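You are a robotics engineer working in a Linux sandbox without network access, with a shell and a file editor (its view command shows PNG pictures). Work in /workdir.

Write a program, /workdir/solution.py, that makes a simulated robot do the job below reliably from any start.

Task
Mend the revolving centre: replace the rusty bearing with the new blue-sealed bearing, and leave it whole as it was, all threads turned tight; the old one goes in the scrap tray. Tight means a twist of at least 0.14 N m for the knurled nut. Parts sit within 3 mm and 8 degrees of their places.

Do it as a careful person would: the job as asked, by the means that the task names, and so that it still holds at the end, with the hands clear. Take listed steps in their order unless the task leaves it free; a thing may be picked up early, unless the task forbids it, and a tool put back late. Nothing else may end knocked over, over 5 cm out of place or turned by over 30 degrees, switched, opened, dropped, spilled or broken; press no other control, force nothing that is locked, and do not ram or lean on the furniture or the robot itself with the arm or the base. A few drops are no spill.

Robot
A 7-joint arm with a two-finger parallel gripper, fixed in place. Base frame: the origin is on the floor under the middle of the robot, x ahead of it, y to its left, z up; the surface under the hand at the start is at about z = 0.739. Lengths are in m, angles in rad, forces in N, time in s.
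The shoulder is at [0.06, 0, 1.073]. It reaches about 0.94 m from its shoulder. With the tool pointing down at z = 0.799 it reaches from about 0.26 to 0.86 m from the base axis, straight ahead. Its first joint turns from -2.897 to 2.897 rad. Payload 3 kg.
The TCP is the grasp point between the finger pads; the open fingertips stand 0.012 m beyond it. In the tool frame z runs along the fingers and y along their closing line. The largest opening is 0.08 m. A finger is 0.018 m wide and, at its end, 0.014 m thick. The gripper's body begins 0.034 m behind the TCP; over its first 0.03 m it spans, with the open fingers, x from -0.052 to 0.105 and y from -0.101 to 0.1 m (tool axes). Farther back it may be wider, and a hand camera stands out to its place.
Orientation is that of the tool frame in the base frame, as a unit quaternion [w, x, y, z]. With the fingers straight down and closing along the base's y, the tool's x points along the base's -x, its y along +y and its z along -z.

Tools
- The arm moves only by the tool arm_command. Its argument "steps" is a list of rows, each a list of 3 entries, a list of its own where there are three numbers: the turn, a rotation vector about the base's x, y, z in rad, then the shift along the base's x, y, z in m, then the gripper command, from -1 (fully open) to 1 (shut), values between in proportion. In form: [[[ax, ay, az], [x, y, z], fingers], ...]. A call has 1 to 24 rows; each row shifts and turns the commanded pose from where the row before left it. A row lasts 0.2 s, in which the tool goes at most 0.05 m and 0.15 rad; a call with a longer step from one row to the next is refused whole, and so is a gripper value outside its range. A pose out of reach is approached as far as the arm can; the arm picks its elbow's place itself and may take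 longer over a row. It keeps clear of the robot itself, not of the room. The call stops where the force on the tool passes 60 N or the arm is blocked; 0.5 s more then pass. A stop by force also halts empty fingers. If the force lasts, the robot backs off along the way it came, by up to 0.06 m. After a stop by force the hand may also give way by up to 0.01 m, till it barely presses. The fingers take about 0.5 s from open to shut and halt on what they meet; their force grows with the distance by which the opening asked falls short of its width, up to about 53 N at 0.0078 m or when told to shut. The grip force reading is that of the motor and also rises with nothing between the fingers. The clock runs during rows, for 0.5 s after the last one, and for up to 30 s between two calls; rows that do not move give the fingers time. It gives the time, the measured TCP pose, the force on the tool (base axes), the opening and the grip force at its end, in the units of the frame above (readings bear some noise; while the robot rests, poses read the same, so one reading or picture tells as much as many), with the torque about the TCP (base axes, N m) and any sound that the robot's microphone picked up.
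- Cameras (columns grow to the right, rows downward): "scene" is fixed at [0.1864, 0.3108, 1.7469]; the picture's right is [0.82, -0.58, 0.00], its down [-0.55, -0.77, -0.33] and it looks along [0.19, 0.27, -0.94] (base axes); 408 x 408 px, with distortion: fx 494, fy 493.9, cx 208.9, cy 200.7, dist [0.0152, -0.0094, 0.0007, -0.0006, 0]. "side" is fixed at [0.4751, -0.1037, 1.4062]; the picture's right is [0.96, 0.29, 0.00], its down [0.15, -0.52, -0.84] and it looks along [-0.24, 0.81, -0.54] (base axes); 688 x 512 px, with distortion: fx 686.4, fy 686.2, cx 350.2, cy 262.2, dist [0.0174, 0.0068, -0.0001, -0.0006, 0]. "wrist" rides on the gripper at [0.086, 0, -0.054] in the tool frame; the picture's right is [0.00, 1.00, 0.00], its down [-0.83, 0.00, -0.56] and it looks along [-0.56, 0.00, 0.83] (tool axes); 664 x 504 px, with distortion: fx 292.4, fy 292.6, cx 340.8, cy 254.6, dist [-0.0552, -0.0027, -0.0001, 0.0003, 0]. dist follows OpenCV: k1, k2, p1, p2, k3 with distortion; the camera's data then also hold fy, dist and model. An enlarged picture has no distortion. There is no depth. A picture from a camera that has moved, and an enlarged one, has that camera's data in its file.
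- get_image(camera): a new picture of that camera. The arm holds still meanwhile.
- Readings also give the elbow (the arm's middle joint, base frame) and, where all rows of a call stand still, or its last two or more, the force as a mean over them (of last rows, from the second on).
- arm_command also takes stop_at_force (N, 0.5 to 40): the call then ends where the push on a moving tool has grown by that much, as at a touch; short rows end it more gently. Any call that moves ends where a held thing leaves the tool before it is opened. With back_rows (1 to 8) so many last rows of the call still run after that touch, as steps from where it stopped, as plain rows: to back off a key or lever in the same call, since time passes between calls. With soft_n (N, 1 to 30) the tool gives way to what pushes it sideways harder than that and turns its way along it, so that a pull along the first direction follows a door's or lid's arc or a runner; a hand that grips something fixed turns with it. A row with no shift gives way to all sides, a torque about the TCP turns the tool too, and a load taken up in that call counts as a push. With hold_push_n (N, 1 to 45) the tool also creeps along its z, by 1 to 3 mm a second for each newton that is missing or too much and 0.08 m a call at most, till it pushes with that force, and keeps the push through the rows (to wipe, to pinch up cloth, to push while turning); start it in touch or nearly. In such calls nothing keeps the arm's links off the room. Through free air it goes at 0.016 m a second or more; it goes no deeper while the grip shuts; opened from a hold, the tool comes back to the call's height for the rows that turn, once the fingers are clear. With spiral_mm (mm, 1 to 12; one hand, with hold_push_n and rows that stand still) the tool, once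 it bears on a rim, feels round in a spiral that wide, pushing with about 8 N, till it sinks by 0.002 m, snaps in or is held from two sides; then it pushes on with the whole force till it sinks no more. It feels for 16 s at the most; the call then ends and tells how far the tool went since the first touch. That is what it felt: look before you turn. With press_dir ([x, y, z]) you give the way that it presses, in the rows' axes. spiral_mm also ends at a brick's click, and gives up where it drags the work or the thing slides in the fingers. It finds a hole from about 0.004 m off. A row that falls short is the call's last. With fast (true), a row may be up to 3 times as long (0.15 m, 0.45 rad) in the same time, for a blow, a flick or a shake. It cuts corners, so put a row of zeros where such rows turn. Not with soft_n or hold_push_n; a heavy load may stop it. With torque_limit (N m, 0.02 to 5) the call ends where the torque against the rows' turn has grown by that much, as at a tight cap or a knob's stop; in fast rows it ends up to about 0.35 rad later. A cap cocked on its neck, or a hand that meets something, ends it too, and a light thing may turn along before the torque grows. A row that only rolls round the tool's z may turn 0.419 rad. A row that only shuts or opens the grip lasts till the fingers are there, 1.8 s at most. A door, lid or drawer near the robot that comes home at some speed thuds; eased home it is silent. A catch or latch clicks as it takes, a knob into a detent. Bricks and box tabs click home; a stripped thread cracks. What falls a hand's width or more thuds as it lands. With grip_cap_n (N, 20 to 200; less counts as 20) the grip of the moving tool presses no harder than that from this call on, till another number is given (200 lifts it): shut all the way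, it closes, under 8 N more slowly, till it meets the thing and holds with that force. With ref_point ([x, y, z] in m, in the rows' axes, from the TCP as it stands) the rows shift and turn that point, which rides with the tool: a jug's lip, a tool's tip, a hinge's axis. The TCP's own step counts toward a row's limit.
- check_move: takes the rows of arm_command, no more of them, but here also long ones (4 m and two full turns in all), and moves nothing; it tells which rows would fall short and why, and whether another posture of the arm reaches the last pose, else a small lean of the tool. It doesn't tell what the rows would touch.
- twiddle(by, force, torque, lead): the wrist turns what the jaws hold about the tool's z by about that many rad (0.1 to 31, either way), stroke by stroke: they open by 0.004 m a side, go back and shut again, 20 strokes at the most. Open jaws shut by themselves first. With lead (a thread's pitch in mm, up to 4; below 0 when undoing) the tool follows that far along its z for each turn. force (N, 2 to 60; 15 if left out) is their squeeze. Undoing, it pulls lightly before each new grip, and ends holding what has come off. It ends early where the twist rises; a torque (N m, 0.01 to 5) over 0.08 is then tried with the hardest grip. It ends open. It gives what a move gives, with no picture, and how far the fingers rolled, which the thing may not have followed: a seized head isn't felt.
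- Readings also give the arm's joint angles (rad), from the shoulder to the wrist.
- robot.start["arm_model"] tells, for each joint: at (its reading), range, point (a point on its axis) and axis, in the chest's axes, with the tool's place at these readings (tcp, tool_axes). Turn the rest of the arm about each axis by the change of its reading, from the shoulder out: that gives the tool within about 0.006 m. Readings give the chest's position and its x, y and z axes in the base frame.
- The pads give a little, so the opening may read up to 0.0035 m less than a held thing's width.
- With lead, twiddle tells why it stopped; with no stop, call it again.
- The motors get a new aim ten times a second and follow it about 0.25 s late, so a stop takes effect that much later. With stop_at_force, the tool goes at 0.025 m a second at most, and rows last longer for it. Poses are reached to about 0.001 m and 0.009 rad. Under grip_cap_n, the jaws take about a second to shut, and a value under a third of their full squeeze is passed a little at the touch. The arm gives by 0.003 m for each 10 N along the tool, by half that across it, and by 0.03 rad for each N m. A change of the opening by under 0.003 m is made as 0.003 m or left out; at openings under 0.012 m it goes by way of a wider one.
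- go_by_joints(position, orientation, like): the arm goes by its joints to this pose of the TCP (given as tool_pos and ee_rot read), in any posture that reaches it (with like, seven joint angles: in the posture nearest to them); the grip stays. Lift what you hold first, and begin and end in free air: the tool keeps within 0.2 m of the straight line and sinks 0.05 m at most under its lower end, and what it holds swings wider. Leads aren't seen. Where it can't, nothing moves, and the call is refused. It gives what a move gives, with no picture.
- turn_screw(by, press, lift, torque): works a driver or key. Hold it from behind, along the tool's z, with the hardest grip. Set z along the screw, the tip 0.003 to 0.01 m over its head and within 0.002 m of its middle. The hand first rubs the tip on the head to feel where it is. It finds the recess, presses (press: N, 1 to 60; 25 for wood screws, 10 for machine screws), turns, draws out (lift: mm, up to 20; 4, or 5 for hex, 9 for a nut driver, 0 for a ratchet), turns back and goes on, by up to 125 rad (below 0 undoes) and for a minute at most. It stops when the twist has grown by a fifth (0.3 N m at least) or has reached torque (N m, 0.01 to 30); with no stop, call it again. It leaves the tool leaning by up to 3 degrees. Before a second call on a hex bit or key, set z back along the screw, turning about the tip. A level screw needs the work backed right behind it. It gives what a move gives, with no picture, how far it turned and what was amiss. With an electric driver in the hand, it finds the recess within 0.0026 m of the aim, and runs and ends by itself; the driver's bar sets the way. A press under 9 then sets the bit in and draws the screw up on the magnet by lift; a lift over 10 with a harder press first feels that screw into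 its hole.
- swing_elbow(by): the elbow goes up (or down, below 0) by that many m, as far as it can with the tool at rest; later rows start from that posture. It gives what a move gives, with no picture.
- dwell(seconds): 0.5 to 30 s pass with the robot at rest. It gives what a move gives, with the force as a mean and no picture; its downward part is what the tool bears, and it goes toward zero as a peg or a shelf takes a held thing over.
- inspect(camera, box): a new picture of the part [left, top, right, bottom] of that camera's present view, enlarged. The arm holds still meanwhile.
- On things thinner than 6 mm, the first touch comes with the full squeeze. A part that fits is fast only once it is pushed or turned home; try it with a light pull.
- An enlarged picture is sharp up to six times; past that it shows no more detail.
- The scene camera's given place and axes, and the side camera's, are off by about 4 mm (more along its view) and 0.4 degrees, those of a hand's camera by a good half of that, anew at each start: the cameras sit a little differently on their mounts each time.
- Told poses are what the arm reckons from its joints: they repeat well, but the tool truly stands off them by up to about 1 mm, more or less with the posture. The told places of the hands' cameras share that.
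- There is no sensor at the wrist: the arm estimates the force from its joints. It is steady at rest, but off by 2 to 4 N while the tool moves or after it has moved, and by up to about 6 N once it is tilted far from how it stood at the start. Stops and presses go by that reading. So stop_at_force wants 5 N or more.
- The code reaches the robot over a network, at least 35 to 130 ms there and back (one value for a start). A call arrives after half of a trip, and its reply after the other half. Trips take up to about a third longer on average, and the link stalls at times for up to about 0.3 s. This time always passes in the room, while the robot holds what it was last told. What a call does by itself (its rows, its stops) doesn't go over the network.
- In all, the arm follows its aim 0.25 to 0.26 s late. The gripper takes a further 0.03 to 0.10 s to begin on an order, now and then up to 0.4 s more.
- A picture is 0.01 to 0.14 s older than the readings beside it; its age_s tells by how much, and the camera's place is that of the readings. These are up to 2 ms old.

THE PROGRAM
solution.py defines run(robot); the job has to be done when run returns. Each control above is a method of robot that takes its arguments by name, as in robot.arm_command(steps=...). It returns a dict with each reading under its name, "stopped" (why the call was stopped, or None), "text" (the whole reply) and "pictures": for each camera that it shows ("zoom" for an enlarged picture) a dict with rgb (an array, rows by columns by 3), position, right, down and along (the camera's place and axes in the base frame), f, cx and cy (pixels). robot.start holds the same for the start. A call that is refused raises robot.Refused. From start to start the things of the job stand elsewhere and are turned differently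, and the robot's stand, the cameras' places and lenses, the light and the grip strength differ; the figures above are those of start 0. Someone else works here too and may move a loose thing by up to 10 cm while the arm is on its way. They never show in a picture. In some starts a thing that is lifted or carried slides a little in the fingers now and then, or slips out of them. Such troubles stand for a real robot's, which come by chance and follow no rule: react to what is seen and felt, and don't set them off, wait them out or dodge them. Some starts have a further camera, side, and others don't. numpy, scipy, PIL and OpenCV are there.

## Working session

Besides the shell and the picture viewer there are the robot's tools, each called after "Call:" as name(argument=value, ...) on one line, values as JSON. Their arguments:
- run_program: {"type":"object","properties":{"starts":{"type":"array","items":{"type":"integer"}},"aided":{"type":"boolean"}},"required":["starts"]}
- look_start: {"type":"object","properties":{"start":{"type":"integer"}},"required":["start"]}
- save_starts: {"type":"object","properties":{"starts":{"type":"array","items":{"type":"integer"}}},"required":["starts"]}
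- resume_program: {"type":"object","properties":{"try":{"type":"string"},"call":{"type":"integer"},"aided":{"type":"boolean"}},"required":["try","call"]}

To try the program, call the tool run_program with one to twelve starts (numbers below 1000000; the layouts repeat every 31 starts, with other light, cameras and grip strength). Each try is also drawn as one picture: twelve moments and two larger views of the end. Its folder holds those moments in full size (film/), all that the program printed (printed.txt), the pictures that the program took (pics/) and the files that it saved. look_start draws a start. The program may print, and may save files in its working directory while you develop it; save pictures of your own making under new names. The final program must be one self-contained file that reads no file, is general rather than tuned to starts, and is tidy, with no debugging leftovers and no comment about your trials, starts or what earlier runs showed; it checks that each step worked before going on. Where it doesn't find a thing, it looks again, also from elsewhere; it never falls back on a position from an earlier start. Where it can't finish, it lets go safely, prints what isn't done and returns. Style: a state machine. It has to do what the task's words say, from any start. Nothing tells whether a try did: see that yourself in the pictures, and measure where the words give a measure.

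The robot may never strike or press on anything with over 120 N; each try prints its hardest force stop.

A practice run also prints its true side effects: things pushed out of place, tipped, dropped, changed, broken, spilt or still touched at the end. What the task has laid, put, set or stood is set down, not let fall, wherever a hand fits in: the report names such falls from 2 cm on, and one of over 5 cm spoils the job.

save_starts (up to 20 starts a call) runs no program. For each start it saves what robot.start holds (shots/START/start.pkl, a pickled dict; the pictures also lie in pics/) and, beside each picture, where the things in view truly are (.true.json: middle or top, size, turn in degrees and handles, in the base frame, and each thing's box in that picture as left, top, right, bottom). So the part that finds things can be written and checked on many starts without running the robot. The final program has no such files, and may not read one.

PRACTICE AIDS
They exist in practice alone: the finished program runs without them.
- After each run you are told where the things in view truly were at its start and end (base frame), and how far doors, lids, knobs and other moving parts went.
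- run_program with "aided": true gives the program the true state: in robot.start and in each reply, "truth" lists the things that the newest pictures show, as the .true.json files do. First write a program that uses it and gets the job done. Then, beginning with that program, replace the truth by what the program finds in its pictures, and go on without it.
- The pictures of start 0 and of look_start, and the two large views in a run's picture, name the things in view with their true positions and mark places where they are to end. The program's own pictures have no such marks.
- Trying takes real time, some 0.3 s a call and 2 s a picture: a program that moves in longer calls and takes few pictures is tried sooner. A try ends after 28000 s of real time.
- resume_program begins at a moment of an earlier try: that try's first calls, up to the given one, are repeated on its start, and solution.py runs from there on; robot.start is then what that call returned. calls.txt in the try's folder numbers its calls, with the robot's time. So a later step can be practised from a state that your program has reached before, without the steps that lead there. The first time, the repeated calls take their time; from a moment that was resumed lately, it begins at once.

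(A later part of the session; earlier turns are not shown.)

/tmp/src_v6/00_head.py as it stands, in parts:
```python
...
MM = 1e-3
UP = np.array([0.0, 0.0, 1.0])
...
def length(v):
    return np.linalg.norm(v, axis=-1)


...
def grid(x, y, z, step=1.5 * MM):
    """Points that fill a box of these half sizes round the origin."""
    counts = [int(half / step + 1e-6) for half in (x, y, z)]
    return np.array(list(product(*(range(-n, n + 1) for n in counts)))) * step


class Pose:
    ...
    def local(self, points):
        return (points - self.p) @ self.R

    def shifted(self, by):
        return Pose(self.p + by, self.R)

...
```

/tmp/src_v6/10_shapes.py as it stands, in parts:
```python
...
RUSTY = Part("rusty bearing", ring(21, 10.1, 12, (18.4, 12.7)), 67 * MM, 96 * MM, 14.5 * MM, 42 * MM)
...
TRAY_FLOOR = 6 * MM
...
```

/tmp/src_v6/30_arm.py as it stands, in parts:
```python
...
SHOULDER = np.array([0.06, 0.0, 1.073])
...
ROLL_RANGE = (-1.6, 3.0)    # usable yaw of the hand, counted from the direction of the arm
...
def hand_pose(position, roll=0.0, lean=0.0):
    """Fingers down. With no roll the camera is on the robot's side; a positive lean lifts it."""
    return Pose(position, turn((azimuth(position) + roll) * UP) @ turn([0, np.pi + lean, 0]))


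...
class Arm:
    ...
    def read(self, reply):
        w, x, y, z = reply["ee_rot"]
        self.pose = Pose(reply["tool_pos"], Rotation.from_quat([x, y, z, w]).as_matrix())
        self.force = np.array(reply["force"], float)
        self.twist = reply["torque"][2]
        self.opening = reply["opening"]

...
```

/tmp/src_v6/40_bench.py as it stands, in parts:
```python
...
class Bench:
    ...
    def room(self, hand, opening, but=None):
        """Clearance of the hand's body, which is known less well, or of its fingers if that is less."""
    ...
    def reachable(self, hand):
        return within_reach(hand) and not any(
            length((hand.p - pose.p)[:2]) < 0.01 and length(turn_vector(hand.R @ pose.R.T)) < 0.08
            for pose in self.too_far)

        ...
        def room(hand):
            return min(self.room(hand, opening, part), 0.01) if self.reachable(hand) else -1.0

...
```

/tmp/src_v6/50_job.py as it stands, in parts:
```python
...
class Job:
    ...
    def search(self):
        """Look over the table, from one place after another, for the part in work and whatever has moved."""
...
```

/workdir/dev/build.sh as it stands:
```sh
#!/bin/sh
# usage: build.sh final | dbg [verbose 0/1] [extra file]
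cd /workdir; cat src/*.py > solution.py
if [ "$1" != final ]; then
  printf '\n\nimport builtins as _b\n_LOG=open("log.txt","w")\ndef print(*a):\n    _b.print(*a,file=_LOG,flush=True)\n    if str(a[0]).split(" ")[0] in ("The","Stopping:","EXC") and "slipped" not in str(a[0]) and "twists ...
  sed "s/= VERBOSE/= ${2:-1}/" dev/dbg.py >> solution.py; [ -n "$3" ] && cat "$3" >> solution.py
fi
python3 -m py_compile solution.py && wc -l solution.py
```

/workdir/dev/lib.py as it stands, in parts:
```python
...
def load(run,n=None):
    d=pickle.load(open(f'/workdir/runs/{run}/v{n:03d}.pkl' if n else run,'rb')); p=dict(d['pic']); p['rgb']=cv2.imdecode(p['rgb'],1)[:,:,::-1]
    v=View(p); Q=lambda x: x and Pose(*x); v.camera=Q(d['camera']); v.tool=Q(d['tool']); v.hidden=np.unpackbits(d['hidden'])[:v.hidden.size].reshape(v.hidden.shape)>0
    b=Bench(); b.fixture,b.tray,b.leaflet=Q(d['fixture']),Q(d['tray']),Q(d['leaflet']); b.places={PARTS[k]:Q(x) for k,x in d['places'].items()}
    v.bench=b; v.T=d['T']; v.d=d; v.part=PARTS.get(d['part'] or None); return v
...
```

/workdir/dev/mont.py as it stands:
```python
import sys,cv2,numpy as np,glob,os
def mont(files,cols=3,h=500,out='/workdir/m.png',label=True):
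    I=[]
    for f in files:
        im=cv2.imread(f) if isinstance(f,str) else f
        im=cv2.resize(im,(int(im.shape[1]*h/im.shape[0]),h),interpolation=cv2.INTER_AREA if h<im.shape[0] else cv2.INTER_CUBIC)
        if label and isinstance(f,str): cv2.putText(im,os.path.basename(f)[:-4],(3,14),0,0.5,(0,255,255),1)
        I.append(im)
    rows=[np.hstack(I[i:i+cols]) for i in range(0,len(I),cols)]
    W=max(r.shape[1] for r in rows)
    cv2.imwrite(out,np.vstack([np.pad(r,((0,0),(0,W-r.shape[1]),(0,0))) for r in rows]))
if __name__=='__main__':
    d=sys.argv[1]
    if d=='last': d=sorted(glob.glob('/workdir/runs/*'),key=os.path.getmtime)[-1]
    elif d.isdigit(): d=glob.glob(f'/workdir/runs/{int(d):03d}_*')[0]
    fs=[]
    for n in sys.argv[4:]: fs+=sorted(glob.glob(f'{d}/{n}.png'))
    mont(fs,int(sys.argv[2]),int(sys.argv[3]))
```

Call:
run_program(starts=[1060,1061,1062,1063,1064,1065,1066,52311,204877,471203,733019,918264], aided=false)

```text
start 1060: the program ran to its end; ended at 635 s after 418 calls; force stops 1, the hardest at 60 N; side effects: none; picture: runs/042_start1060/film.png
truly, at the start (base frame, m): blue-sealed bearing middle [0.507, 0.679, 0.745], turned 47.0 degrees; centre head middle [0.367, 0.689, 0.846], turned -49.0 degrees; scrap top [0.309, 0.554, 0.745], turned -118.0 degrees
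truly, at the end (base frame, m): thrust washer middle [0.367, 0.688, 0.803], turned -63.0 degrees; blue-sealed bearing middle [0.367, 0.689, 0.812], turned 57.0 degrees; centre head middle [0.367, 0.688, 0.846], turned -49.0 degrees; rusty bearing middle [0.307, 0.556, 0.751], turned -89.0 degrees; scrap top [0.307, 0.556, 0.745], turned -118.0 degrees; scrap tray middle [0.307, 0.556, 0.756], turned -118.0 degrees
The revolving centre is mended.

start 1061: the program ran to its end; ended at 571 s after 403 calls; force stops 0; side effects: none; picture: runs/042_start1061/film.png
truly, at the start (base frame, m): blue-sealed bearing middle [0.647, 0.337, 0.752], turned 20.0 degrees; centre head middle [0.598, 0.447, 0.853], turned -76.0 degrees; scrap top [0.482, 0.325, 0.752], turned -16.0 degrees
truly, at the end (base frame, m): thrust washer middle [0.598, 0.446, 0.81], turned -101.0 degrees; blue-sealed bearing middle [0.598, 0.446, 0.819], turned -4.0 degrees; centre head middle [0.598, 0.447, 0.853], turned -77.0 degrees; rusty bearing middle [0.481, 0.324, 0.758], turned -76.0 degrees; scrap top [0.482, 0.325, 0.752], turned -16.0 degrees; scrap tray middle [0.482, 0.325, 0.763], turned -16.0 degrees
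The red-sealed bearing slipped out of the fingers.
The revolving centre is mended.

start 1062: the program ran to its end; ended at 601 s after 402 calls; force stops 0; side effects: none; picture: runs/042_start1062/film.png
truly, at the start (base frame, m): blue-sealed bearing middle [0.424, 0.691, 0.739], turned -31.0 degrees; centre head middle [0.335, 0.677, 0.841], turned -32.0 degrees; scrap top [0.609, 0.55, 0.739], turned -32.0 degrees
truly, at the end (base frame, m): blue-sealed bearing middle [0.335, 0.678, 0.806], turned -13.0 degrees; centre head middle [0.334, 0.677, 0.841], turned -32.0 degrees; rusty bearing middle [0.609, 0.553, 0.745], turned -55.0 degrees; scrap top [0.609, 0.55, 0.739], turned -32.0 degrees; scrap tray middle [0.609, 0.55, 0.751], turned -32.0 degrees
The spacer slipped out of the fingers.
The revolving centre is mended.

start 1063: the program ran to its end; ended at 579 s after 389 calls; force stops 0; side effects: none; picture: runs/042_start1063/film.png
truly, at the start (base frame, m): blue-sealed bearing middle [0.483, 0.502, 0.751], turned -134.0 degrees; centre head middle [0.452, 0.606, 0.852], turned -54.0 degrees; scrap top [0.553, 0.366, 0.751], turned 155.0 degrees; scrap tray middle [0.553, 0.366, 0.762], turned 155.0 degrees
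truly, at the end (base frame, m): blue-sealed bearing middle [0.452, 0.606, 0.818], turned -149.0 degrees; centre head middle [0.452, 0.606, 0.852], turned -54.0 degrees; rusty bearing middle [0.551, 0.366, 0.757], turned -75.0 degrees; scrap top [0.553, 0.366, 0.751], turned 155.0 degrees; scrap tray middle [0.553, 0.366, 0.762], turned 155.0 degrees; centre leaflet middle [0.671, 0.649, 0.878], turned -57.0 degrees
The revolving centre is mended.

start 1064: the program ran to its end; ended at 567 s after 400 calls; force stops 0; side effects: none; picture: runs/042_start1064/film.png
truly, at the start (base frame, m): blue-sealed bearing middle [0.418, 0.422, 0.737], turned -34.0 degrees; centre head middle [0.454, 0.662, 0.839], turned -60.0 degrees; scrap top [0.562, 0.508, 0.737], turned 102.0 degrees
truly, at the end (base frame, m): thrust washer middle [0.454, 0.662, 0.796], turned -60.0 degrees; blue-sealed bearing middle [0.455, 0.662, 0.804], turned -24.0 degrees; centre head middle [0.454, 0.663, 0.839], turned -54.0 degrees; rusty bearing middle [0.565, 0.509, 0.743], turned -74.0 degrees; scrap top [0.562, 0.508, 0.737], turned 102.0 degrees; scrap tray middle [0.562, 0.508, 0.749], turned 102.0 degrees
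The head slipped out of the fingers.
The revolving centre is mended.

start 1065: the program ran to its end; ended at 607 s after 417 calls; force stops 0; side effects: none; picture: runs/042_start1065/film.png
truly, at the start (base frame, m): blue-sealed bearing middle [0.499, 0.538, 0.749], turned 89.0 degrees; centre head middle [0.418, 0.608, 0.85], turned -53.0 degrees; scrap top [0.632, 0.394, 0.749], turned -53.0 degrees
truly, at the end (base frame, m): blue-sealed bearing middle [0.418, 0.608, 0.816], turned 52.0 degrees; centre head middle [0.418, 0.608, 0.85], turned -106.0 degrees; rusty bearing middle [0.633, 0.397, 0.755], turned -77.0 degrees; scrap top [0.632, 0.394, 0.749], turned -53.0 degrees; scrap tray middle [0.632, 0.394, 0.76], turned -53.0 degrees
The head slipped out of the fingers.
The revolving centre is mended.

start 1066: the program ran to its end; ended at 548 s after 382 calls; force stops 0; side effects: none; picture: runs/042_start1066/film.png
truly, at the start (base frame, m): blue-sealed bearing middle [0.255, 0.653, 0.743], turned -156.0 degrees; centre head middle [0.252, 0.762, 0.844], turned -35.0 degrees; scrap top [0.52, 0.622, 0.743], turned -35.0 degrees
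truly, at the end (base frame, m): blue-sealed bearing middle [0.252, 0.762, 0.81], turned -154.0 degrees; centre head middle [0.252, 0.762, 0.844], turned -35.0 degrees; rusty bearing middle [0.523, 0.624, 0.749], turned -58.0 degrees; scrap top [0.52, 0.622, 0.743], turned -35.0 degrees; scrap tray middle [0.52, 0.622, 0.754], turned -35.0 degrees
The revolving centre is mended.

start 52311: the program ran to its end; ended at 566 s after 382 calls; force stops 0; side effects: none; picture: runs/042_start52311/film.png
truly, at the start (base frame, m): blue-sealed bearing middle [0.42, 0.348, 0.755], turned 2.0 degrees; centre head middle [0.463, 0.552, 0.857], turned -59.0 degrees; scrap top [0.651, 0.315, 0.755], turned -59.0 degrees
truly, at the end (base frame, m): blue-sealed bearing middle [0.463, 0.552, 0.822], turned 12.0 degrees; centre head middle [0.463, 0.552, 0.857], turned -58.0 degrees; rusty bearing middle [0.651, 0.316, 0.761], turned -85.0 degrees; scrap top [0.651, 0.315, 0.755], turned -59.0 degrees; scrap tray middle [0.651, 0.315, 0.767], turned -59.0 degrees
The revolving centre is mended.

start 204877: the program ran to its end; ended at 579 s after 394 calls; force stops 0; side effects: none; picture: runs/042_start204877/film.png
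truly, at the start (base frame, m): blue-sealed bearing middle [0.558, 0.378, 0.744], turned 123.0 degrees; centre head middle [0.686, 0.419, 0.846], turned -79.0 degrees; scrap top [0.78, 0.131, 0.744], turned -79.0 degrees
truly, at the end (base frame, m): blue-sealed bearing middle [0.686, 0.419, 0.811], turned 115.0 degrees; centre head middle [0.685, 0.419, 0.846], turned -86.0 degrees; rusty bearing middle [0.786, 0.131, 0.75], turned -103.0 degrees; scrap top [0.78, 0.131, 0.744], turned -79.0 degrees; scrap tray middle [0.78, 0.131, 0.756], turned -79.0 degrees
The revolving centre is mended.

start 471203: the program ran to its end; ended at 618 s after 414 calls; force stops 0; side effects: none; picture: runs/042_start471203/film.png
truly, at the start (base frame, m): blue-sealed bearing middle [0.393, -0.476, 0.74], turned -43.0 degrees; centre head middle [0.625, -0.358, 0.842], turned -140.0 degrees; scrap top [0.458, -0.332, 0.74], turned -103.0 degrees; scrap tray middle [0.458, -0.332, 0.752], turned -103.0 degrees
truly, at the end (base frame, m): thrust washer middle [0.625, -0.358, 0.799], turned -139.0 degrees; blue-sealed bearing middle [0.625, -0.359, 0.807], turned 22.0 degrees; centre head middle [0.625, -0.359, 0.842], turned -139.0 degrees; rusty bearing middle [0.458, -0.333, 0.746], turned -148.0 degrees; scrap top [0.458, -0.332, 0.74], turned -103.0 degrees; scrap tray middle [0.458, -0.332, 0.752], turned -103.0 degrees
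The blue-sealed bearing slipped out of the fingers.
The revolving centre is mended.

start 733019: the program ran to its end; ended at 606 s after 421 calls; force stops 0; side effects: none; picture: runs/042_start733019/film.png
truly, at the start (base frame, m): blue-sealed bearing middle [0.43, 0.44, 0.739], turned 108.0 degrees; centre head middle [0.433, 0.606, 0.84], turned -55.0 degrees; scrap top [0.639, 0.385, 0.739], turned -55.0 degrees
truly, at the end (base frame, m): blue-sealed bearing middle [0.433, 0.606, 0.806], turned 117.0 degrees; centre head middle [0.433, 0.606, 0.84], turned -56.0 degrees; rusty bearing middle [0.645, 0.388, 0.745], turned -77.0 degrees; scrap top [0.639, 0.385, 0.739], turned -55.0 degrees; scrap tray middle [0.639, 0.385, 0.75], turned -55.0 degrees
The knurled nut slipped out of the fingers.
The revolving centre is mended.

start 918264: the program ran to its end; ended at 568 s after 394 calls; force stops 0; side effects: none; picture: runs/042_start918264/film.png
truly, at the start (base frame, m): blue-sealed bearing middle [0.215, 0.596, 0.742], turned 13.0 degrees; centre head middle [0.054, 0.706, 0.843], turned -8.0 degrees; scrap top [0.357, 0.706, 0.742], turned -8.0 degrees
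truly, at the end (base frame, m): blue-sealed bearing middle [0.054, 0.706, 0.809], turned 28.0 degrees; centre head middle [0.055, 0.706, 0.844], turned -8.0 degrees; rusty bearing middle [0.355, 0.711, 0.748], turned -31.0 degrees; scrap top [0.357, 0.706, 0.742], turned -8.0 degrees; scrap tray middle [0.357, 0.706, 0.753], turned -8.0 degrees
The revolving centre is mended.
```

```bash
cd /workdir; tail -30 runs/041_start1053/calls.txt | cut -c1-220; ls runs/041_start1053/pics | grep png | tr '\n' ' '; cat dev/lib.py
```

```text
126 175.7 s arm_command
127 176.7 s arm_command
128 177.6 s arm_command
129 178.6 s arm_command
130 179.7 s arm_command
131 179.8 s inspect
132 182.5 s arm_command
133 182.6 s inspect
134 183.9 s arm_command
135 184.7 s arm_command
136 186.2 s arm_command
137 187.6 s arm_command
138 187.7 s inspect
139 189.3 s arm_command
140 190.7 s arm_command
141 192.0 s arm_command
142 193.3 s arm_command
143 194.7 s arm_command
144 196.1 s arm_command
145 197.5 s arm_command
146 198.8 s arm_command
147 200.2 s arm_command
148 201.5 s arm_command
149 203.1 s arm_command
150 206.3 s arm_command
151 207.2 s arm_command
152 208.2 s arm_command
153 209.1 s arm_command
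154 211.6 s arm_command
155 212.5 s go_by_joints
000_scene.png 000_side.png 000_wrist.png 003_zoom.png 007_zoom.png 008_zoom.png 009_zoom.png 010_zoom.png 012_zoom.png 015_zoom.png 021_zoom.png 033_zoom.png 040_zoom.png 043_zoom.png 051_zoom.png 095_zoom.png 103_zoom.png 105_zoom.png 111_zoom.png 120_zoom.png 127_zoom.png 129_zoom.png 138_zoom.png 150_zoom.png 157_zoom.png 159_zoom.png 164_zoom.png import glob,pickle,os,json,sys,time
sys.path.insert(0,'/workdir/dev')
from mont import mont
for _f in sorted(glob.glob('/workdir/src/*.py')): exec(compile(open(_f).read(),_f,'exec'))
np.set_printoptions(precision=2, suppress=True, linewidth=170)
def old(run,st,name):
    d=pickle.load(open(f'/workdir/runs/{run:03d}_start{st}/{name}.pkl','rb')); q=d['q']
    v=View(d['pic']); v.tool=Pose(d['p'],Rotation.from_quat([q[1],q[2],q[3],q[0]]).as_matrix()); v.opening=d['o']
    if np.linalg.norm(v.camera.p-v.tool.p)<0.15: v.tool=v.camera@MOUNT.inverse()
    return v
def draw(view,shape=None,pose=None,k=1,edges=False,gain=1):
    im=np.clip(view.rgb[:,:,::-1]*gain,0,255).astype(np.uint8).copy()
    im[view.hidden>0]=im[view.hidden>0]*0.7+np.array([60,0,0])
    if k!=1: im=cv2.resize(im,None,fx=k,fy=k,interpolation=cv2.INTER_CUBIC)
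    if edges:
        e=np.round((view.edges.data[:-1,:2]+.5)*k-.5).astype(int); im[e[:,1],e[:,0]]=(0,255,255)
    if shape is not None:
        _,px,n=view.trace(shape,pose); d,i=view.edges.query(view.edge_key(px,n)); gap=np.abs(np.sum((view.edges.data[i,:2]-px)*n,1))
        for p,dd,g in zip(px,d,gap): cv2.circle(im,tuple(np.round(((p+.5)*k-.5)*8).astype(int).tolist()),12,(0,255,0) if dd<6 and g<2 else (255,0,255),-1,cv2.LINE_AA,3)
    return im

def _mount():
    P=[];R=[]
    for i in range(20):
        s=pickle.load(open(f'/workdir/shots/{i}/start.pkl','rb')); q=s['ee_rot']; m=Pose(s['tool_pos'],Rotation.from_quat([q[1],q[2],q[3],q[0]]).as_matrix()).inverse()@View(s['pictures']['wrist']).camera
        P.append(m.p);R.append(m.R)
    return Pose(np.mean(P,0),Rotation.from_matrix(R).mean().as_matrix()),np.std(P,0)
MOUNT,_sd=_mount()
def gaps(v,sh,p):
    _,px,n=v.trace(sh,p); d,i=v.edges.query(v.edge_key(px,n)); g=np.sum((v.edges.data[i,:2]-px)*n,1); return g,d
def padcal(v):
    f=match(finger_pads(v.opening),[v],[v.tool],grid(.009,.009,.009),np.r_[[.01]*3,0,0,0]); return -v.tool.local(f.pose.p),f.score
def cal(v,d): v.camera=v.camera.shifted(v.tool.R@d); return v
def hidefingers(v):
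    b=[corners((-9.5,-.5,-6),(9.5,15,10))*MM, np.vstack([corners((-10,7.5,-6),(10,16,-5)),corners((-11,12,-34),(11,32,-22))])*MM]
    v.hidden=v.silhouette(*[v.tool((x+[0,v.opening/2,0])*[1,s,1]) for x in b for s in (1,-1)]); return v
def profile(v,pose,z0,z1,rmax=30,res=.1):
    e=pose.local(v.camera.p); D=np.hypot(*e[:2])*1e3; u=-unit(e*FLAT); w=np.array([u[1],-u[0],0])
    R,Z=np.meshgrid(np.arange(-rmax,rmax,res),np.arange(z1,z0,-res)); s=R/D
    P=(R*np.sqrt(1-s*s))[...,None]*w-(R*s)[...,None]*u+Z[...,None]*UP
    uv=v.project(pose(P*MM)).astype(np.float32); im=cv2.remap((np.sqrt(v.rgb[:,:,::-1])*16).astype(np.uint8),uv[...,0],uv[...,1],cv2.INTER_CUBIC)
    for z in range(int(np.ceil(z0/5))*5,int(z1),5): y=int(round((z1-z)/res)); im[y:y+1,::4]=(0,0,255); cv2.putText(im,str(z),(0,y),0,.4,(0,0,255))
    for r in range(-rmax,rmax,5): x=int(round((r+rmax)/res)); im[::4,x]=(0,0,255); cv2.putText(im,str(r),(x,10),0,.4,(0,0,255))
    return im
def rect(v,pose,xr,yr,res,step=10):
    X,Y=np.meshgrid(np.arange(*xr,res),np.arange(yr[1],yr[0],-res)); uv=v.project(pose(np.dstack([X,Y,X*0])*MM)).astype(np.float32)
    im=cv2.remap((np.sqrt(v.rgb[:,:,::-1])*16).astype(np.uint8),uv[...,0],uv[...,1],cv2.INTER_CUBIC)
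    for x in range(xr[0],xr[1],step): i=int((x-xr[0])/res); im[::4,i]=(0,0,255); cv2.putText(im,str(x),(i,10),0,.35,(0,0,255))
    for y in range(yr[1],yr[0],-step): i=int((yr[1]-y)/res); im[i,::4]=(0,0,255); cv2.putText(im,str(y),(0,i),0,.35,(0,0,255))
    return im
def undist(d):
    v=View(d); K=np.array([[d['f'],0,d['cx']],[0,d['fy'],d['cy']],[0,0,1]]); v.rgb=cv2.undistort(v.rgb,K,np.array(d['dist'])); return v
PARTS={p.name:p for p in (HEAD,NUT,RED,SPACER,RUSTY,BLUE)}
TN={'head':'centre head','spacer':'bearing spacer'}
def load(run,n=None):
    d=pickle.load(open(f'/workdir/runs/{run}/v{n:03d}.pkl' if n else run,'rb')); p=dict(d['pic']); p['rgb']=cv2.imdecode(p['rgb'],1)[:,:,::-1]
    v=View(p); Q=lambda x: x and Pose(*x); v.camera=Q(d['camera']); v.tool=Q(d['tool']); v.hidden=np.unpackbits(d['hidden'])[:v.hidden.size].reshape(v.hidden.shape)>0
    b=Bench(); b.fixture,b.tray,b.leaflet=Q(d['fixture']),Q(d['tray']),Q(d['leaflet']); b.places={PARTS[k]:Q(x) for k,x in d['places'].items()}
    v.bench=b; v.T=d['T']; v.d=d; v.part=PARTS.get(d['part'] or None); return v
def logfits(pattern):
    import re
    for r in sorted(glob.glob('/workdir/runs/'+pattern)):
        st=None
        for l in open(r+'/log.txt'):
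            if l[0]!=' ': st=l
            m=re.match(r'   fit v(\d+) (\w+) ([\d.]+) mid \[([^\]]*)\] tilt ([\d.]+)',l)
            if m: yield dict(run=os.path.basename(r),n=int(m[1]),fn=m[2],score=float(m[3]),mid=np.array(m[4].split(),float),tilt=float(m[5]),state=st,line=l)
```

View /workdir/runs/041_start1053/film.png

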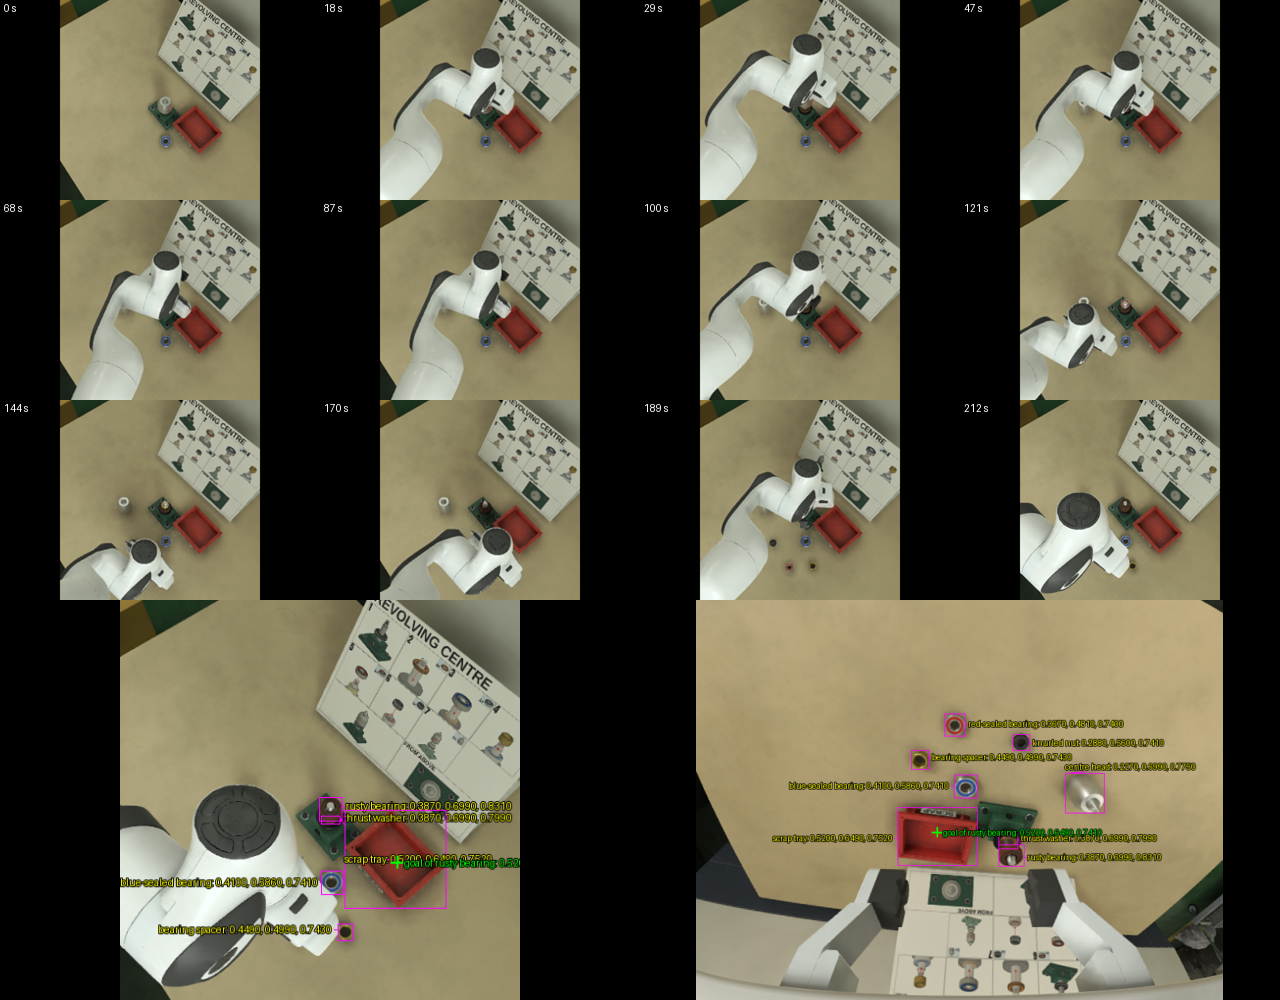

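```bash
cd /workdir && dev/build.sh dbg 1 && cat dev/seq.sh dev/lg.sh dev/af.sh
```

```text
1557 solution.py
#!/bin/sh
for r in /workdir/runs/$1*; do printf "%s: " $(basename $r); grep -v '^ ' $r/log.txt | awk '/slipped/{printf "<<SLIP>> "; next} /^[A-Z_]+ t=/{printf "%s:%s ", $1,substr($5,1,3)}' | sed 's/LOCATE:... //g; s/LET_GO:... //g; s/SLIPPED:... //g; s/SURVEY:hea //; s/GRIP:\(...\) PULL_OFF:... SET_DOWN:... /-\1 /g; s/GRIP:knu UNSCREW:knu PULL_OFF:knu SET_DOWN:knu/-knu/; s/GRIP:\(...\) OFFER_UP:... PRESS_HOME:... /+\1 /g; s/GRIP:knu OFFER_UP:knu RUN_DOWN:knu TIGHTEN:knu/+knu/; s/END:.*//; s/WITHDRAW:.*/OK/; s/SEARCH:.../S/g; s/GRIP:/G:/g; s/SET_DOWN:.../down/g; s/OFFER_UP:.../offer/g; s/PRESS_HOME:.../press/g; s/PULL_OFF:.../pull/g; s/<<SLIP>>/!!/g' | python3 -c "
import sys,re
s=sys.stdin.read()
print(re.sub(r'((?:\S+ ){1,4}?)\1{2,}',lambda m:'(%s)x%d '%(m[1].strip(),len(m[0])//len(m[1])),s))"; done
#!/bin/sh
# lg.sh rundir from to
sed -n "${2:-1},${3:-\$}p" /workdir/runs/$1/log.txt | sed 's/ j \[[^]]*\]//; s/arm_com/ac/; s/  */ /g; s/\[ /[/g; s/ cpu.[0-9.]*//' | cut -c1-${W:-190}
#!/bin/sh
# af.sh run k n [all]: n lines after the k-th slip (k<0 from the end)
f=/workdir/runs/$1/log.txt
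if [ $2 -lt 0 ]; then l=$(grep -n slipped $f | tail $2 | head -1 | cut -d: -f1); else l=$(grep -n slipped $f | sed -n $2p | cut -d: -f1); fi
tail -n +$l $f | grep -v '   col' | { [ -n "$4" ] && cat || grep -v '^     \..*g[0-9]* j \[[^]]*\] *$'; } | sed 's/ j \[[^]]*\]//; s/arm_com/ac/; s/tool \[[^]]*\]//; s/  */ /g; s/\[ /[/g; s/ cpu.[0-9.]*//; s/ c=[0-9]*//; s/-sealed bearing//; s/find_//; s/ @[0-9]*//' | cut -c1-${W:-170} | head -$3
```

Call:
run_program(starts=[1053,1050,1060], aided=true)

```text
start 1053: the program ran to its end; ended at 556 s after 397 calls; force stops 0; side effects: none; picture: runs/043_start1053/film.png
truly, at the start (base frame, m): blue-sealed bearing middle [0.41, 0.586, 0.741], turned 0.0 degrees; centre head middle [0.387, 0.699, 0.842], turned -42.0 degrees; scrap top [0.52, 0.649, 0.741], turned -40.0 degrees
truly, at the end (base frame, m): blue-sealed bearing middle [0.387, 0.699, 0.808], turned -1.0 degrees; centre head middle [0.387, 0.699, 0.842], turned -38.0 degrees; rusty bearing middle [0.526, 0.638, 0.747], turned -56.0 degrees; scrap top [0.52, 0.649, 0.741], turned -40.0 degrees; scrap tray middle [0.52, 0.649, 0.752], turned -40.0 degrees
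The revolving centre is mended.

start 1050: the program ran to its end; ended at 617 s after 425 calls; force stops 0; side effects: none; picture: runs/043_start1050/film.png
truly, at the start (base frame, m): blue-sealed bearing middle [0.597, 0.336, 0.75], turned -170.0 degrees; centre head middle [0.579, 0.547, 0.852], turned -42.0 degrees; scrap top [0.705, 0.309, 0.75], turned 50.0 degrees
truly, at the end (base frame, m): blue-sealed bearing middle [0.579, 0.547, 0.817], turned -111.0 degrees; centre head middle [0.579, 0.547, 0.852], turned -35.0 degrees; rusty bearing middle [0.705, 0.311, 0.756], turned -85.0 degrees; scrap top [0.705, 0.309, 0.75], turned 50.0 degrees; scrap tray middle [0.705, 0.309, 0.762], turned 50.0 degrees
The revolving centre is mended.

start 1060: the program ran to its end; ended at 635 s after 422 calls; force stops 0; side effects: none; picture: runs/043_start1060/film.png
truly, at the start (base frame, m): blue-sealed bearing middle [0.507, 0.679, 0.745], turned 47.0 degrees; centre head middle [0.367, 0.689, 0.846], turned -49.0 degrees; scrap top [0.309, 0.554, 0.745], turned -118.0 degrees
truly, at the end (base frame, m): thrust washer middle [0.367, 0.689, 0.803], turned -48.0 degrees; blue-sealed bearing middle [0.367, 0.689, 0.812], turned 56.0 degrees; centre head middle [0.367, 0.689, 0.846], turned -49.0 degrees; rusty bearing middle [0.309, 0.553, 0.751], turned -89.0 degrees; scrap top [0.309, 0.554, 0.745], turned -118.0 degrees; scrap tray middle [0.309, 0.554, 0.756], turned -118.0 degrees
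The revolving centre is mended.
```

```bash
cd /workdir && dev/lg.sh 043_start1053 1 22; cat runs/041_start1053/pics/007_zoom.json; echo; cat > /tmp/a.py <<'E'
exec(open('/workdir/dev/lib.py').read())
import re
L=open('/workdir/runs/043_start1053/log.txt').read()
n=int(re.search(r'GRIP[^\n]*rusty.*?fit v(\d+)',L,re.S)[1]); v=load('043_start1053',n); b=v.bench
print('fixture',b.fixture.p,'tray',b.tray.p,'leaflet',b.leaflet.p,np.degrees(np.arctan2(b.leaflet.R[1,0],b.leaflet.R[0,0])))
spots = b.tray(np.array(sorted(grid(0.024, 0.012, 0, 0.012), key=length)) + TRAY_FLOOR * UP)
rolls=np.arange(*ROLL_RANGE,0.3)
print('      ',' '.join('%5.1f'%r for r in rolls))
for s in spots:
    row=[]
    for r in rolls:
        h=hand_pose(s+RUSTY.grip*UP,r)
        row.append('%4.0f%s'%(b.room(h.shifted(4*MM*UP),0.054)*1e3,' ' if b.reachable(h) else 'x'))
    print('%3.0f %3.0f'%tuple(b.tray.local(s)[:2]*1e3),' '.join(row),'%.3f'%length((s-SHOULDER)[:2]))
E
python3 /tmp/a.py
```

```text
SURVEY t=0 c=0 head PARKED 
 . 1 ac 1 t1.0 [10.2 417. 1100.4] lag [-0.1 0.1 0.1] F [0. -0.1 0.1] Tz 0.00 o50.0 g0 
 . 2 go_by_j 0 t3.6 [312.9 488.4 1057.9] lag [-302.8 -71.3 42.6] F [-1. 0.5 0.9] Tz -0.24 o50.0 g0 
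 fit v1 calibrate 0.92 mid [312.4 488. 1060.5] tilt 0.0 tool [0.9 0.2 -2.5]
 . 4 ac 1 t4.8 [312.4 488.6 1058. ] lag [0.5 -0.2 -0.1] F [-1. 0.5 1.1] Tz -0.25 o80.0 g0 
 . 5 go_by_j 0 t5.6 [312.4 488.6 1058. ] lag [0.5 -0.2 -0.1] F [-1.1 0.6 1. ] Tz -0.25 o80.0 g0 
 col v2 find_fixture 0.69 (array([-19.1, 446.1, 739. ]), 137) ([0.387, 0.699, 0.842], -42.0)
 fit v3 find_fixture 0.00 mid [-38.6 426.6 828.4] tilt 0.0 tool [216.3 284.8 268.7]
 col v2 find_fixture 0.74 (array([387.9, 691.6, 739. ]), -44) ([0.387, 0.699, 0.842], -42.0)
 fit v4 find_fixture 0.86 mid [387.5 699.3 841.3] tilt 0.0 tool [-221.1 30.7 257.3]
 col v2 find_fixture 0.77 (array([387.5, 699.3, 734. ]), -44) ([0.387, 0.699, 0.842], -42.0)
 col v2 find_tray 0.87 (array([524.4, 654.9, 734. ]), 140) ([0.52, 0.649, 0.752], -40.0)
 col v2 find_tray 0.87 (array([524.5, 654.6, 734. ]), 140) ([0.52, 0.649, 0.752], -40.0)
 col v2 find_leaflet 0.73 (array([539.2, 910.1, 734. ]), -37) None
 fit v5 fits_lying 0.82 mid [23. -113.5 6.2] tilt 0.4 tool [-130.6 -41.4 324.3] true [-0.5 -0.3 108. ] tilt 0 @6
 . 10 go_by_j 0 t10.5 [-284.7 -150.8 324.3] lag [209.6 -59.9 -0.3] F [3.1 0.6 2.4] Tz -0.09 o80.0 g0 
LOCATE t=10 c=11 head PARKED true [-0.5 -0.3 108. ] tilt 0 @10
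 . 12 ac 10 t14.1 [-1.1 0. 171.7] lag [1.1 -0. 1. ] F [0.9 0.5 0.9] Tz -0.10 o80.0 g0 
 fit v7 match_on_spindle 0.77 mid [-0.4 -0.3 107.5] tilt 0.0 tool [0.2 -0.3 104.5] true [-0.5 -0.3 108. ] tilt 0 @14
GRIP t=14 c=13 head PARKED true [-0.2 0.1 107.8] tilt 0 @14
 . 14 ac 3 t15.5 [-1.1 0.1 158.5] lag [1.1 -0.1 0.5] F [1.7 1.2 2.8] Tz -0.02 o36.5 g0 
 . 15 ac 1 t16.3 [-0.3 0.3 158.6] lag [1. -0.3 0.7] F [2.3 0.8 3. ] Tz -0.02 o36.5 g0 
{"position": [0.2727, 0.4133, 1.1133], "right": [-0.888, 0.46, 0.0008], "down": [0.38, 0.7326, 0.5647], "along": [0.2592, 0.5017, -0.8253], "f": 224.8, "cx": 350.7, "cy": 256.3, "age_s": 0.036}
fixture [0.39 0.7  0.73] tray [0.52 0.65 0.73] leaflet [0.48 0.83 0.73] -37.29227015099856
        -1.6  -1.3  -1.0  -0.7  -0.4  -0.1   0.2   0.5   0.8   1.1   1.4   1.7   2.0   2.3   2.6   2.9
  0   0   -0x   -1x    3x    8x    8x    9x    8x   10x    3x   -0x   -1x   -1x    1x    4x   10x    8x 0.803
-12   0   -0x   -1x    3x    4x    2x    3x    2x    3x    3x   -0x   -1x   -1x    1x    4x    3x    2x 0.802
 -0 -12   -5x   -5x   -5x   -0x    8x    9x    8x    1x   -5x   -5x   -5x   -5x   -5x   -4x    4x    8x 0.815
  0  12   -5x   -5x   -5x    0x    8x    8x    8x    1x   -5x   -5x   -5x   -5x   -5x   -4x    4x    8x 0.791
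 12  -0   -1x   -0x    1x    3x    2x    3x    0x   -1x    3x   -0x   -1x   -1x    1x    5x    3x    2x 0.804
-12 -12   -5x   -5x   -5x   -1x    2x    3x    2x    2x   -4x   -5x   -5x   -5x   -5x   -5x    3x    2x 0.814
-12  12   -5x   -5x   -5x   -0x    2x    3x    2x    2x   -4x   -5x   -5x   -5x   -5x   -5x    3x    2x 0.790
 12 -12   -5x   -5x   -5x    0x    2x    3x    2x    1x   -5x   -5x   -5x   -5x   -5x   -4x    3x    2x 0.816
 12  12   -5x   -5x   -5x    1x    2x   -2x   -3x   -5x   -5x   -5x   -5x   -5x   -5x   -4x    3x    2x 0.792
-24   0   -0x   -1x    3x   -5x   -5x   -5x   -5x   -5x   -0x    0x   -1x   -1x    1x   -2x   -5x   -5x 0.801
 24  -0   -1x   -0x   -3x   -5x   -5x   -5x   -5x   -5x    1x   -0x   -1x   -1x    2x   -3x   -5x   -5x 0.805
-24 -12   -5x   -5x   -5x   -5x   -5x   -5x   -5x   -5x   -4x   -5x   -5x   -5x   -5x   -5x   -5x   -5x 0.813
-24  12   -5    -5    -5    -5    -5    -5    -5    -5    -4    -5    -5    -5    -5    -5    -5    -5  0.789
 24 -12   -5x   -5x   -5x   -5x   -5x   -5x   -5x   -5x   -5x   -5x   -5x   -5x   -5x   -4x   -5x   -5x 0.817
 24  12   -5x   -5x   -5x   -5x   -5x   -5x   -5x   -5x   -5x   -5x   -5x   -5x   -5x   -3x   -5x   -5x 0.793
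```

```bash
cd /workdir && ls runs/041_start1050/pics | grep png | sed 's/_zoom.png//' | tr '\n' ' '; echo; awk '{print $4}' runs/041_start1050/calls.txt | uniq -c | awk '{printf "%s%s ", $1, substr($2,1,1)}'; echo; grep -n -v "arm_command$\|inspect$" runs/041_start1050/calls.txt | head -40; echo; ls runs/042_start1060/pics | grep png | sed 's/_zoom.png//' | tr '\n' ' '; echo; awk '{print $4}' runs/042_start1060/calls.txt | uniq -c | awk '{printf "%s%s ", $1, substr($2,1,1)}'; echo;  grep -n -v "arm_command$\|inspect$" runs/042_start1060/calls.txt; cat runs/042_start1060/printed.txt;  awk '{print $4}' runs/043_start1060/calls.txt | uniq -c | awk '{printf "%s%s ", $1, substr($2,1,1)}'; dev/seq.sh 043
```

```text
000_scene.png 000_side.png 000_wrist.png 003 007 008 009 011 014 019 035 042 044 049 105 112 115 117 120 122 127 128 129 130 131 132 134 135 136 137 138 139 140 141 142 144 145 146 147 148 149 150 151 152 153 155 157 158 159 163 165 167 170 172 177 178 179 180 181 182 183 184 185 186 187 188 190 191 192 193 194 195 196 197 198 199 200 202 203 204 206 207 208 209 210 211 212 213 214 215 217 218 219 220 221 222 223 224 225 226 227 228 231 232 234 235 236 237 238 239 240 241 242 243 244 245 246 247 249 250 252 253 254 255 256 257 258 259 260 261 262 263 264 266 267 268 269 270 271 272 273 274 275 277 278 280 281 282 283 284 285 286 287 288 289 290 291 292 293 294 297 298 299 300 301 302 303 304 305 306 307 308 309 310 311 312 313 314 315 317 318 319 320 321 322 323 325 326 327 330 333 335 337 339 344 345 346 347 348 349 350 351 352 353 354 355 356 357 358 359 360 361 362 363 364 366 367 368 369 370 372 373 374 375 376 377 378 379 380 381 382 383 384 385 386 387 389 390 391 392 393 394 396 397 399 400 401 402 403 404 405 406 407 408 409 410 411 413 414 416 417 418 419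 420 421 422 423 424 425 426 427 428 429 430 431 432 433 434 435 437 438 440 441 442 443 444 445 446 447 448 449 450 451 452 453 454 455 456 457 461 463 465 467 469 472 473 474 475 477 478 479 480 481 482 483 484 485 486 487 488 489 490 491 492 493 494 495 496 497 498 500 501 502 503 504 506 507 508 509 510 511 512 513 514 515 516 517 518 519 520 521 522 523 525 526 528 529 530 531 532 533 534 535 537 538 539 540 541 542 543 545 546 547 548 549 550 551 552 553 554 555 556 557 558 559 560 561 562 563 564 565 566 568 570 571 572 573 574 575 576 577 578 579 580 581 582 583 584 585 586 587 588 589 591 592 593 594 595 597 598 599 600 601 602 603 604 605 606 607 608 609 610 611 612 613 614 615 616 617 619 620 621 624 627 632 643 645 649 660 666 668 676 695 696 702 703 706 714 717 744 747 751 754 767 770 775 777 793 796 798 800 802 804 808 809 810 811 812 813 814 815 816 817 818 819 821 822 823 824 825 826 827 828 829 830 831 832 834 835 836 839 845 847 856 919 934 959 961 966 968 982 985 986 
1a 1g 1i 1a 1g 3i 1g 1i 1a 1i 4a 1i 11a 1i 5a 1i 1a 1i 3a 1i 42a 1i 5a 1i 1a 1i 1a 1i 1a 1i 1a 1i 2a 1g 26i 1g 3i 2a 1i 1a 1i 1a 1i 1a 1i 1a 1i 2a 1g 26i 1g 22i 1g 2i 1g 16i 1g 23i 1g 17i 1g 26i 1g 3i 2a 1i 1a 1i 1a 1i 1a 1i 1a 1i 2a 1g 26i 1g 22i 1g 2i 1g 15i 1g 22i 1g 18i 2a 1i 1a 1i 1a 1i 1a 1i 1a 1i 1a 1g 26i 1g 23i 1g 2i 1g 15i 1g 23i 1g 20i 1g 26i 1g 3i 2a 1i 1a 1i 4a 1i 10a 1i 1a 1i 3a 1i 9a 1i 5a 1i 1a 1i 7a 1i 17a 2i 5a 2i 2a 1i 7a 1i 1a 1i 26a 1i 2a 1i 3a 1i 1a 1i 12a 1i 2a 1i 4a 1i 1a 1i 14a 1i 2a 1i 1a 1i 1a 1i 1a 1i 1a 1i 2a 1g 24i 1g 3i 2a 1i 5a 1i 1a 1i 8a 1i 60a 1i 2a 1t 11a 1i 3a 1t 19a 1i 1a 1i 4a 1i 1a 1i 13a 1i 2a 2i 1a 1g 
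2:2 2.9 s go_by_joints
5:5 5.0 s go_by_joints
9:9 8.8 s go_by_joints
101:101 165.5 s go_by_joints
128:128 194.6 s go_by_joints
145:145 226.5 s go_by_joints
172:172 257.8 s go_by_joints
195:195 281.9 s go_by_joints
198:198 284.8 s go_by_joints
215:215 303.0 s go_by_joints
239:239 330.0 s go_by_joints
257:257 349.6 s go_by_joints
284:284 379.0 s go_by_joints
301:301 411.6 s go_by_joints
328:328 440.3 s go_by_joints
351:351 465.2 s go_by_joints
354:354 468.0 s go_by_joints
370:370 486.4 s go_by_joints
393:393 513.8 s go_by_joints
424:424 560.0 s go_by_joints
451:451 590.9 s go_by_joints
475:475 616.2 s go_by_joints
478:478 619.0 s go_by_joints
494:494 636.6 s go_by_joints
518:518 665.8 s go_by_joints
539:539 689.1 s go_by_joints
566:566 720.2 s go_by_joints
749:749 989.0 s go_by_joints
774:774 1020.5 s go_by_joints
861:861 1157.8 s twiddle
877:877 1183.8 s twiddle
926:926 1242.1 s go_by_joints

000_scene.png 000_side.png 000_wrist.png 003 007 008 009 010 013 015 020 032 040 042 048 103 111 113 119 131 137 140 145 155 161 163 168 190 191 200 201 202 203 204 206 207 210 211 214 220 224 230 239 241 269 272 276 279 293 297 305 307 323 326 335 337 344 409 424 439 441 445 447 462 465 466 
1a 1g 1i 1a 1g 4i 1g 1i 1a 1i 3a 1i 9a 1i 5a 1i 1a 1i 4a 1i 41a 1i 5a 1i 1a 1i 4a 1i 9a 1i 5a 1i 1a 1i 4a 1i 7a 1i 5a 1i 1a 1i 3a 1i 19a 2i 6a 1g 7i 2a 2i 2a 1i 4a 1i 2a 1i 5a 1i 7a 1i 1a 1i 25a 1i 2a 1i 3a 1i 1a 1i 13a 1i 2a 1i 7a 1i 1a 1i 14a 1i 2a 1i 7a 1i 1a 1i 6a 1i 60a 1i 2a 1t 10a 1i 2a 1t 10a 1i 1a 1i 3a 1i 1a 1i 13a 1i 2a 2i 1a 1g 
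2:2 3.8 s go_by_joints
5:5 6.3 s go_by_joints
10:10 11.4 s go_by_joints
166:166 256.2 s go_by_joints
365:365 560.5 s twiddle
379:379 584.6 s twiddle
418:418 635.2 s go_by_joints
The revolving centre is mended.
1a 1g 1i 1a 1g 4i 1g 1i 1a 1i 7a 1i 9a 1i 5a 1i 1a 1i 7a 1i 42a 1i 5a 1i 1a 1i 7a 1i 9a 1i 5a 1i 1a 1i 4a 1i 9a 1i 5a 1i 1a 1i 4a 1i 19a 2i 5a 2i 2a 1i 7a 1i 2a 1i 5a 1i 7a 1i 1a 1i 26a 1i 2a 1i 7a 1i 1a 1i 13a 1i 2a 1i 4a 1i 1a 1i 14a 1i 2a 1i 3a 1i 1a 1i 6a 1i 60a 1i 2a 1t 9a 1i 2a 1t 10a 1i 1a 1i 3a 1i 1a 1i 14a 1i 2a 2i 1a 1g 043_start1050: -hea -knu !! -red G:spa pull !! -spa -rus +blu +spa +red +knu TIGHTEN:knu +hea OK
043_start1053: -hea -knu -red -spa -rus S +blu +spa +red +knu TIGHTEN:knu +hea OK
043_start1060: -hea -knu -red -spa -rus G:blu down +blu +spa +red +knu TIGHTEN:knu +hea OK
```

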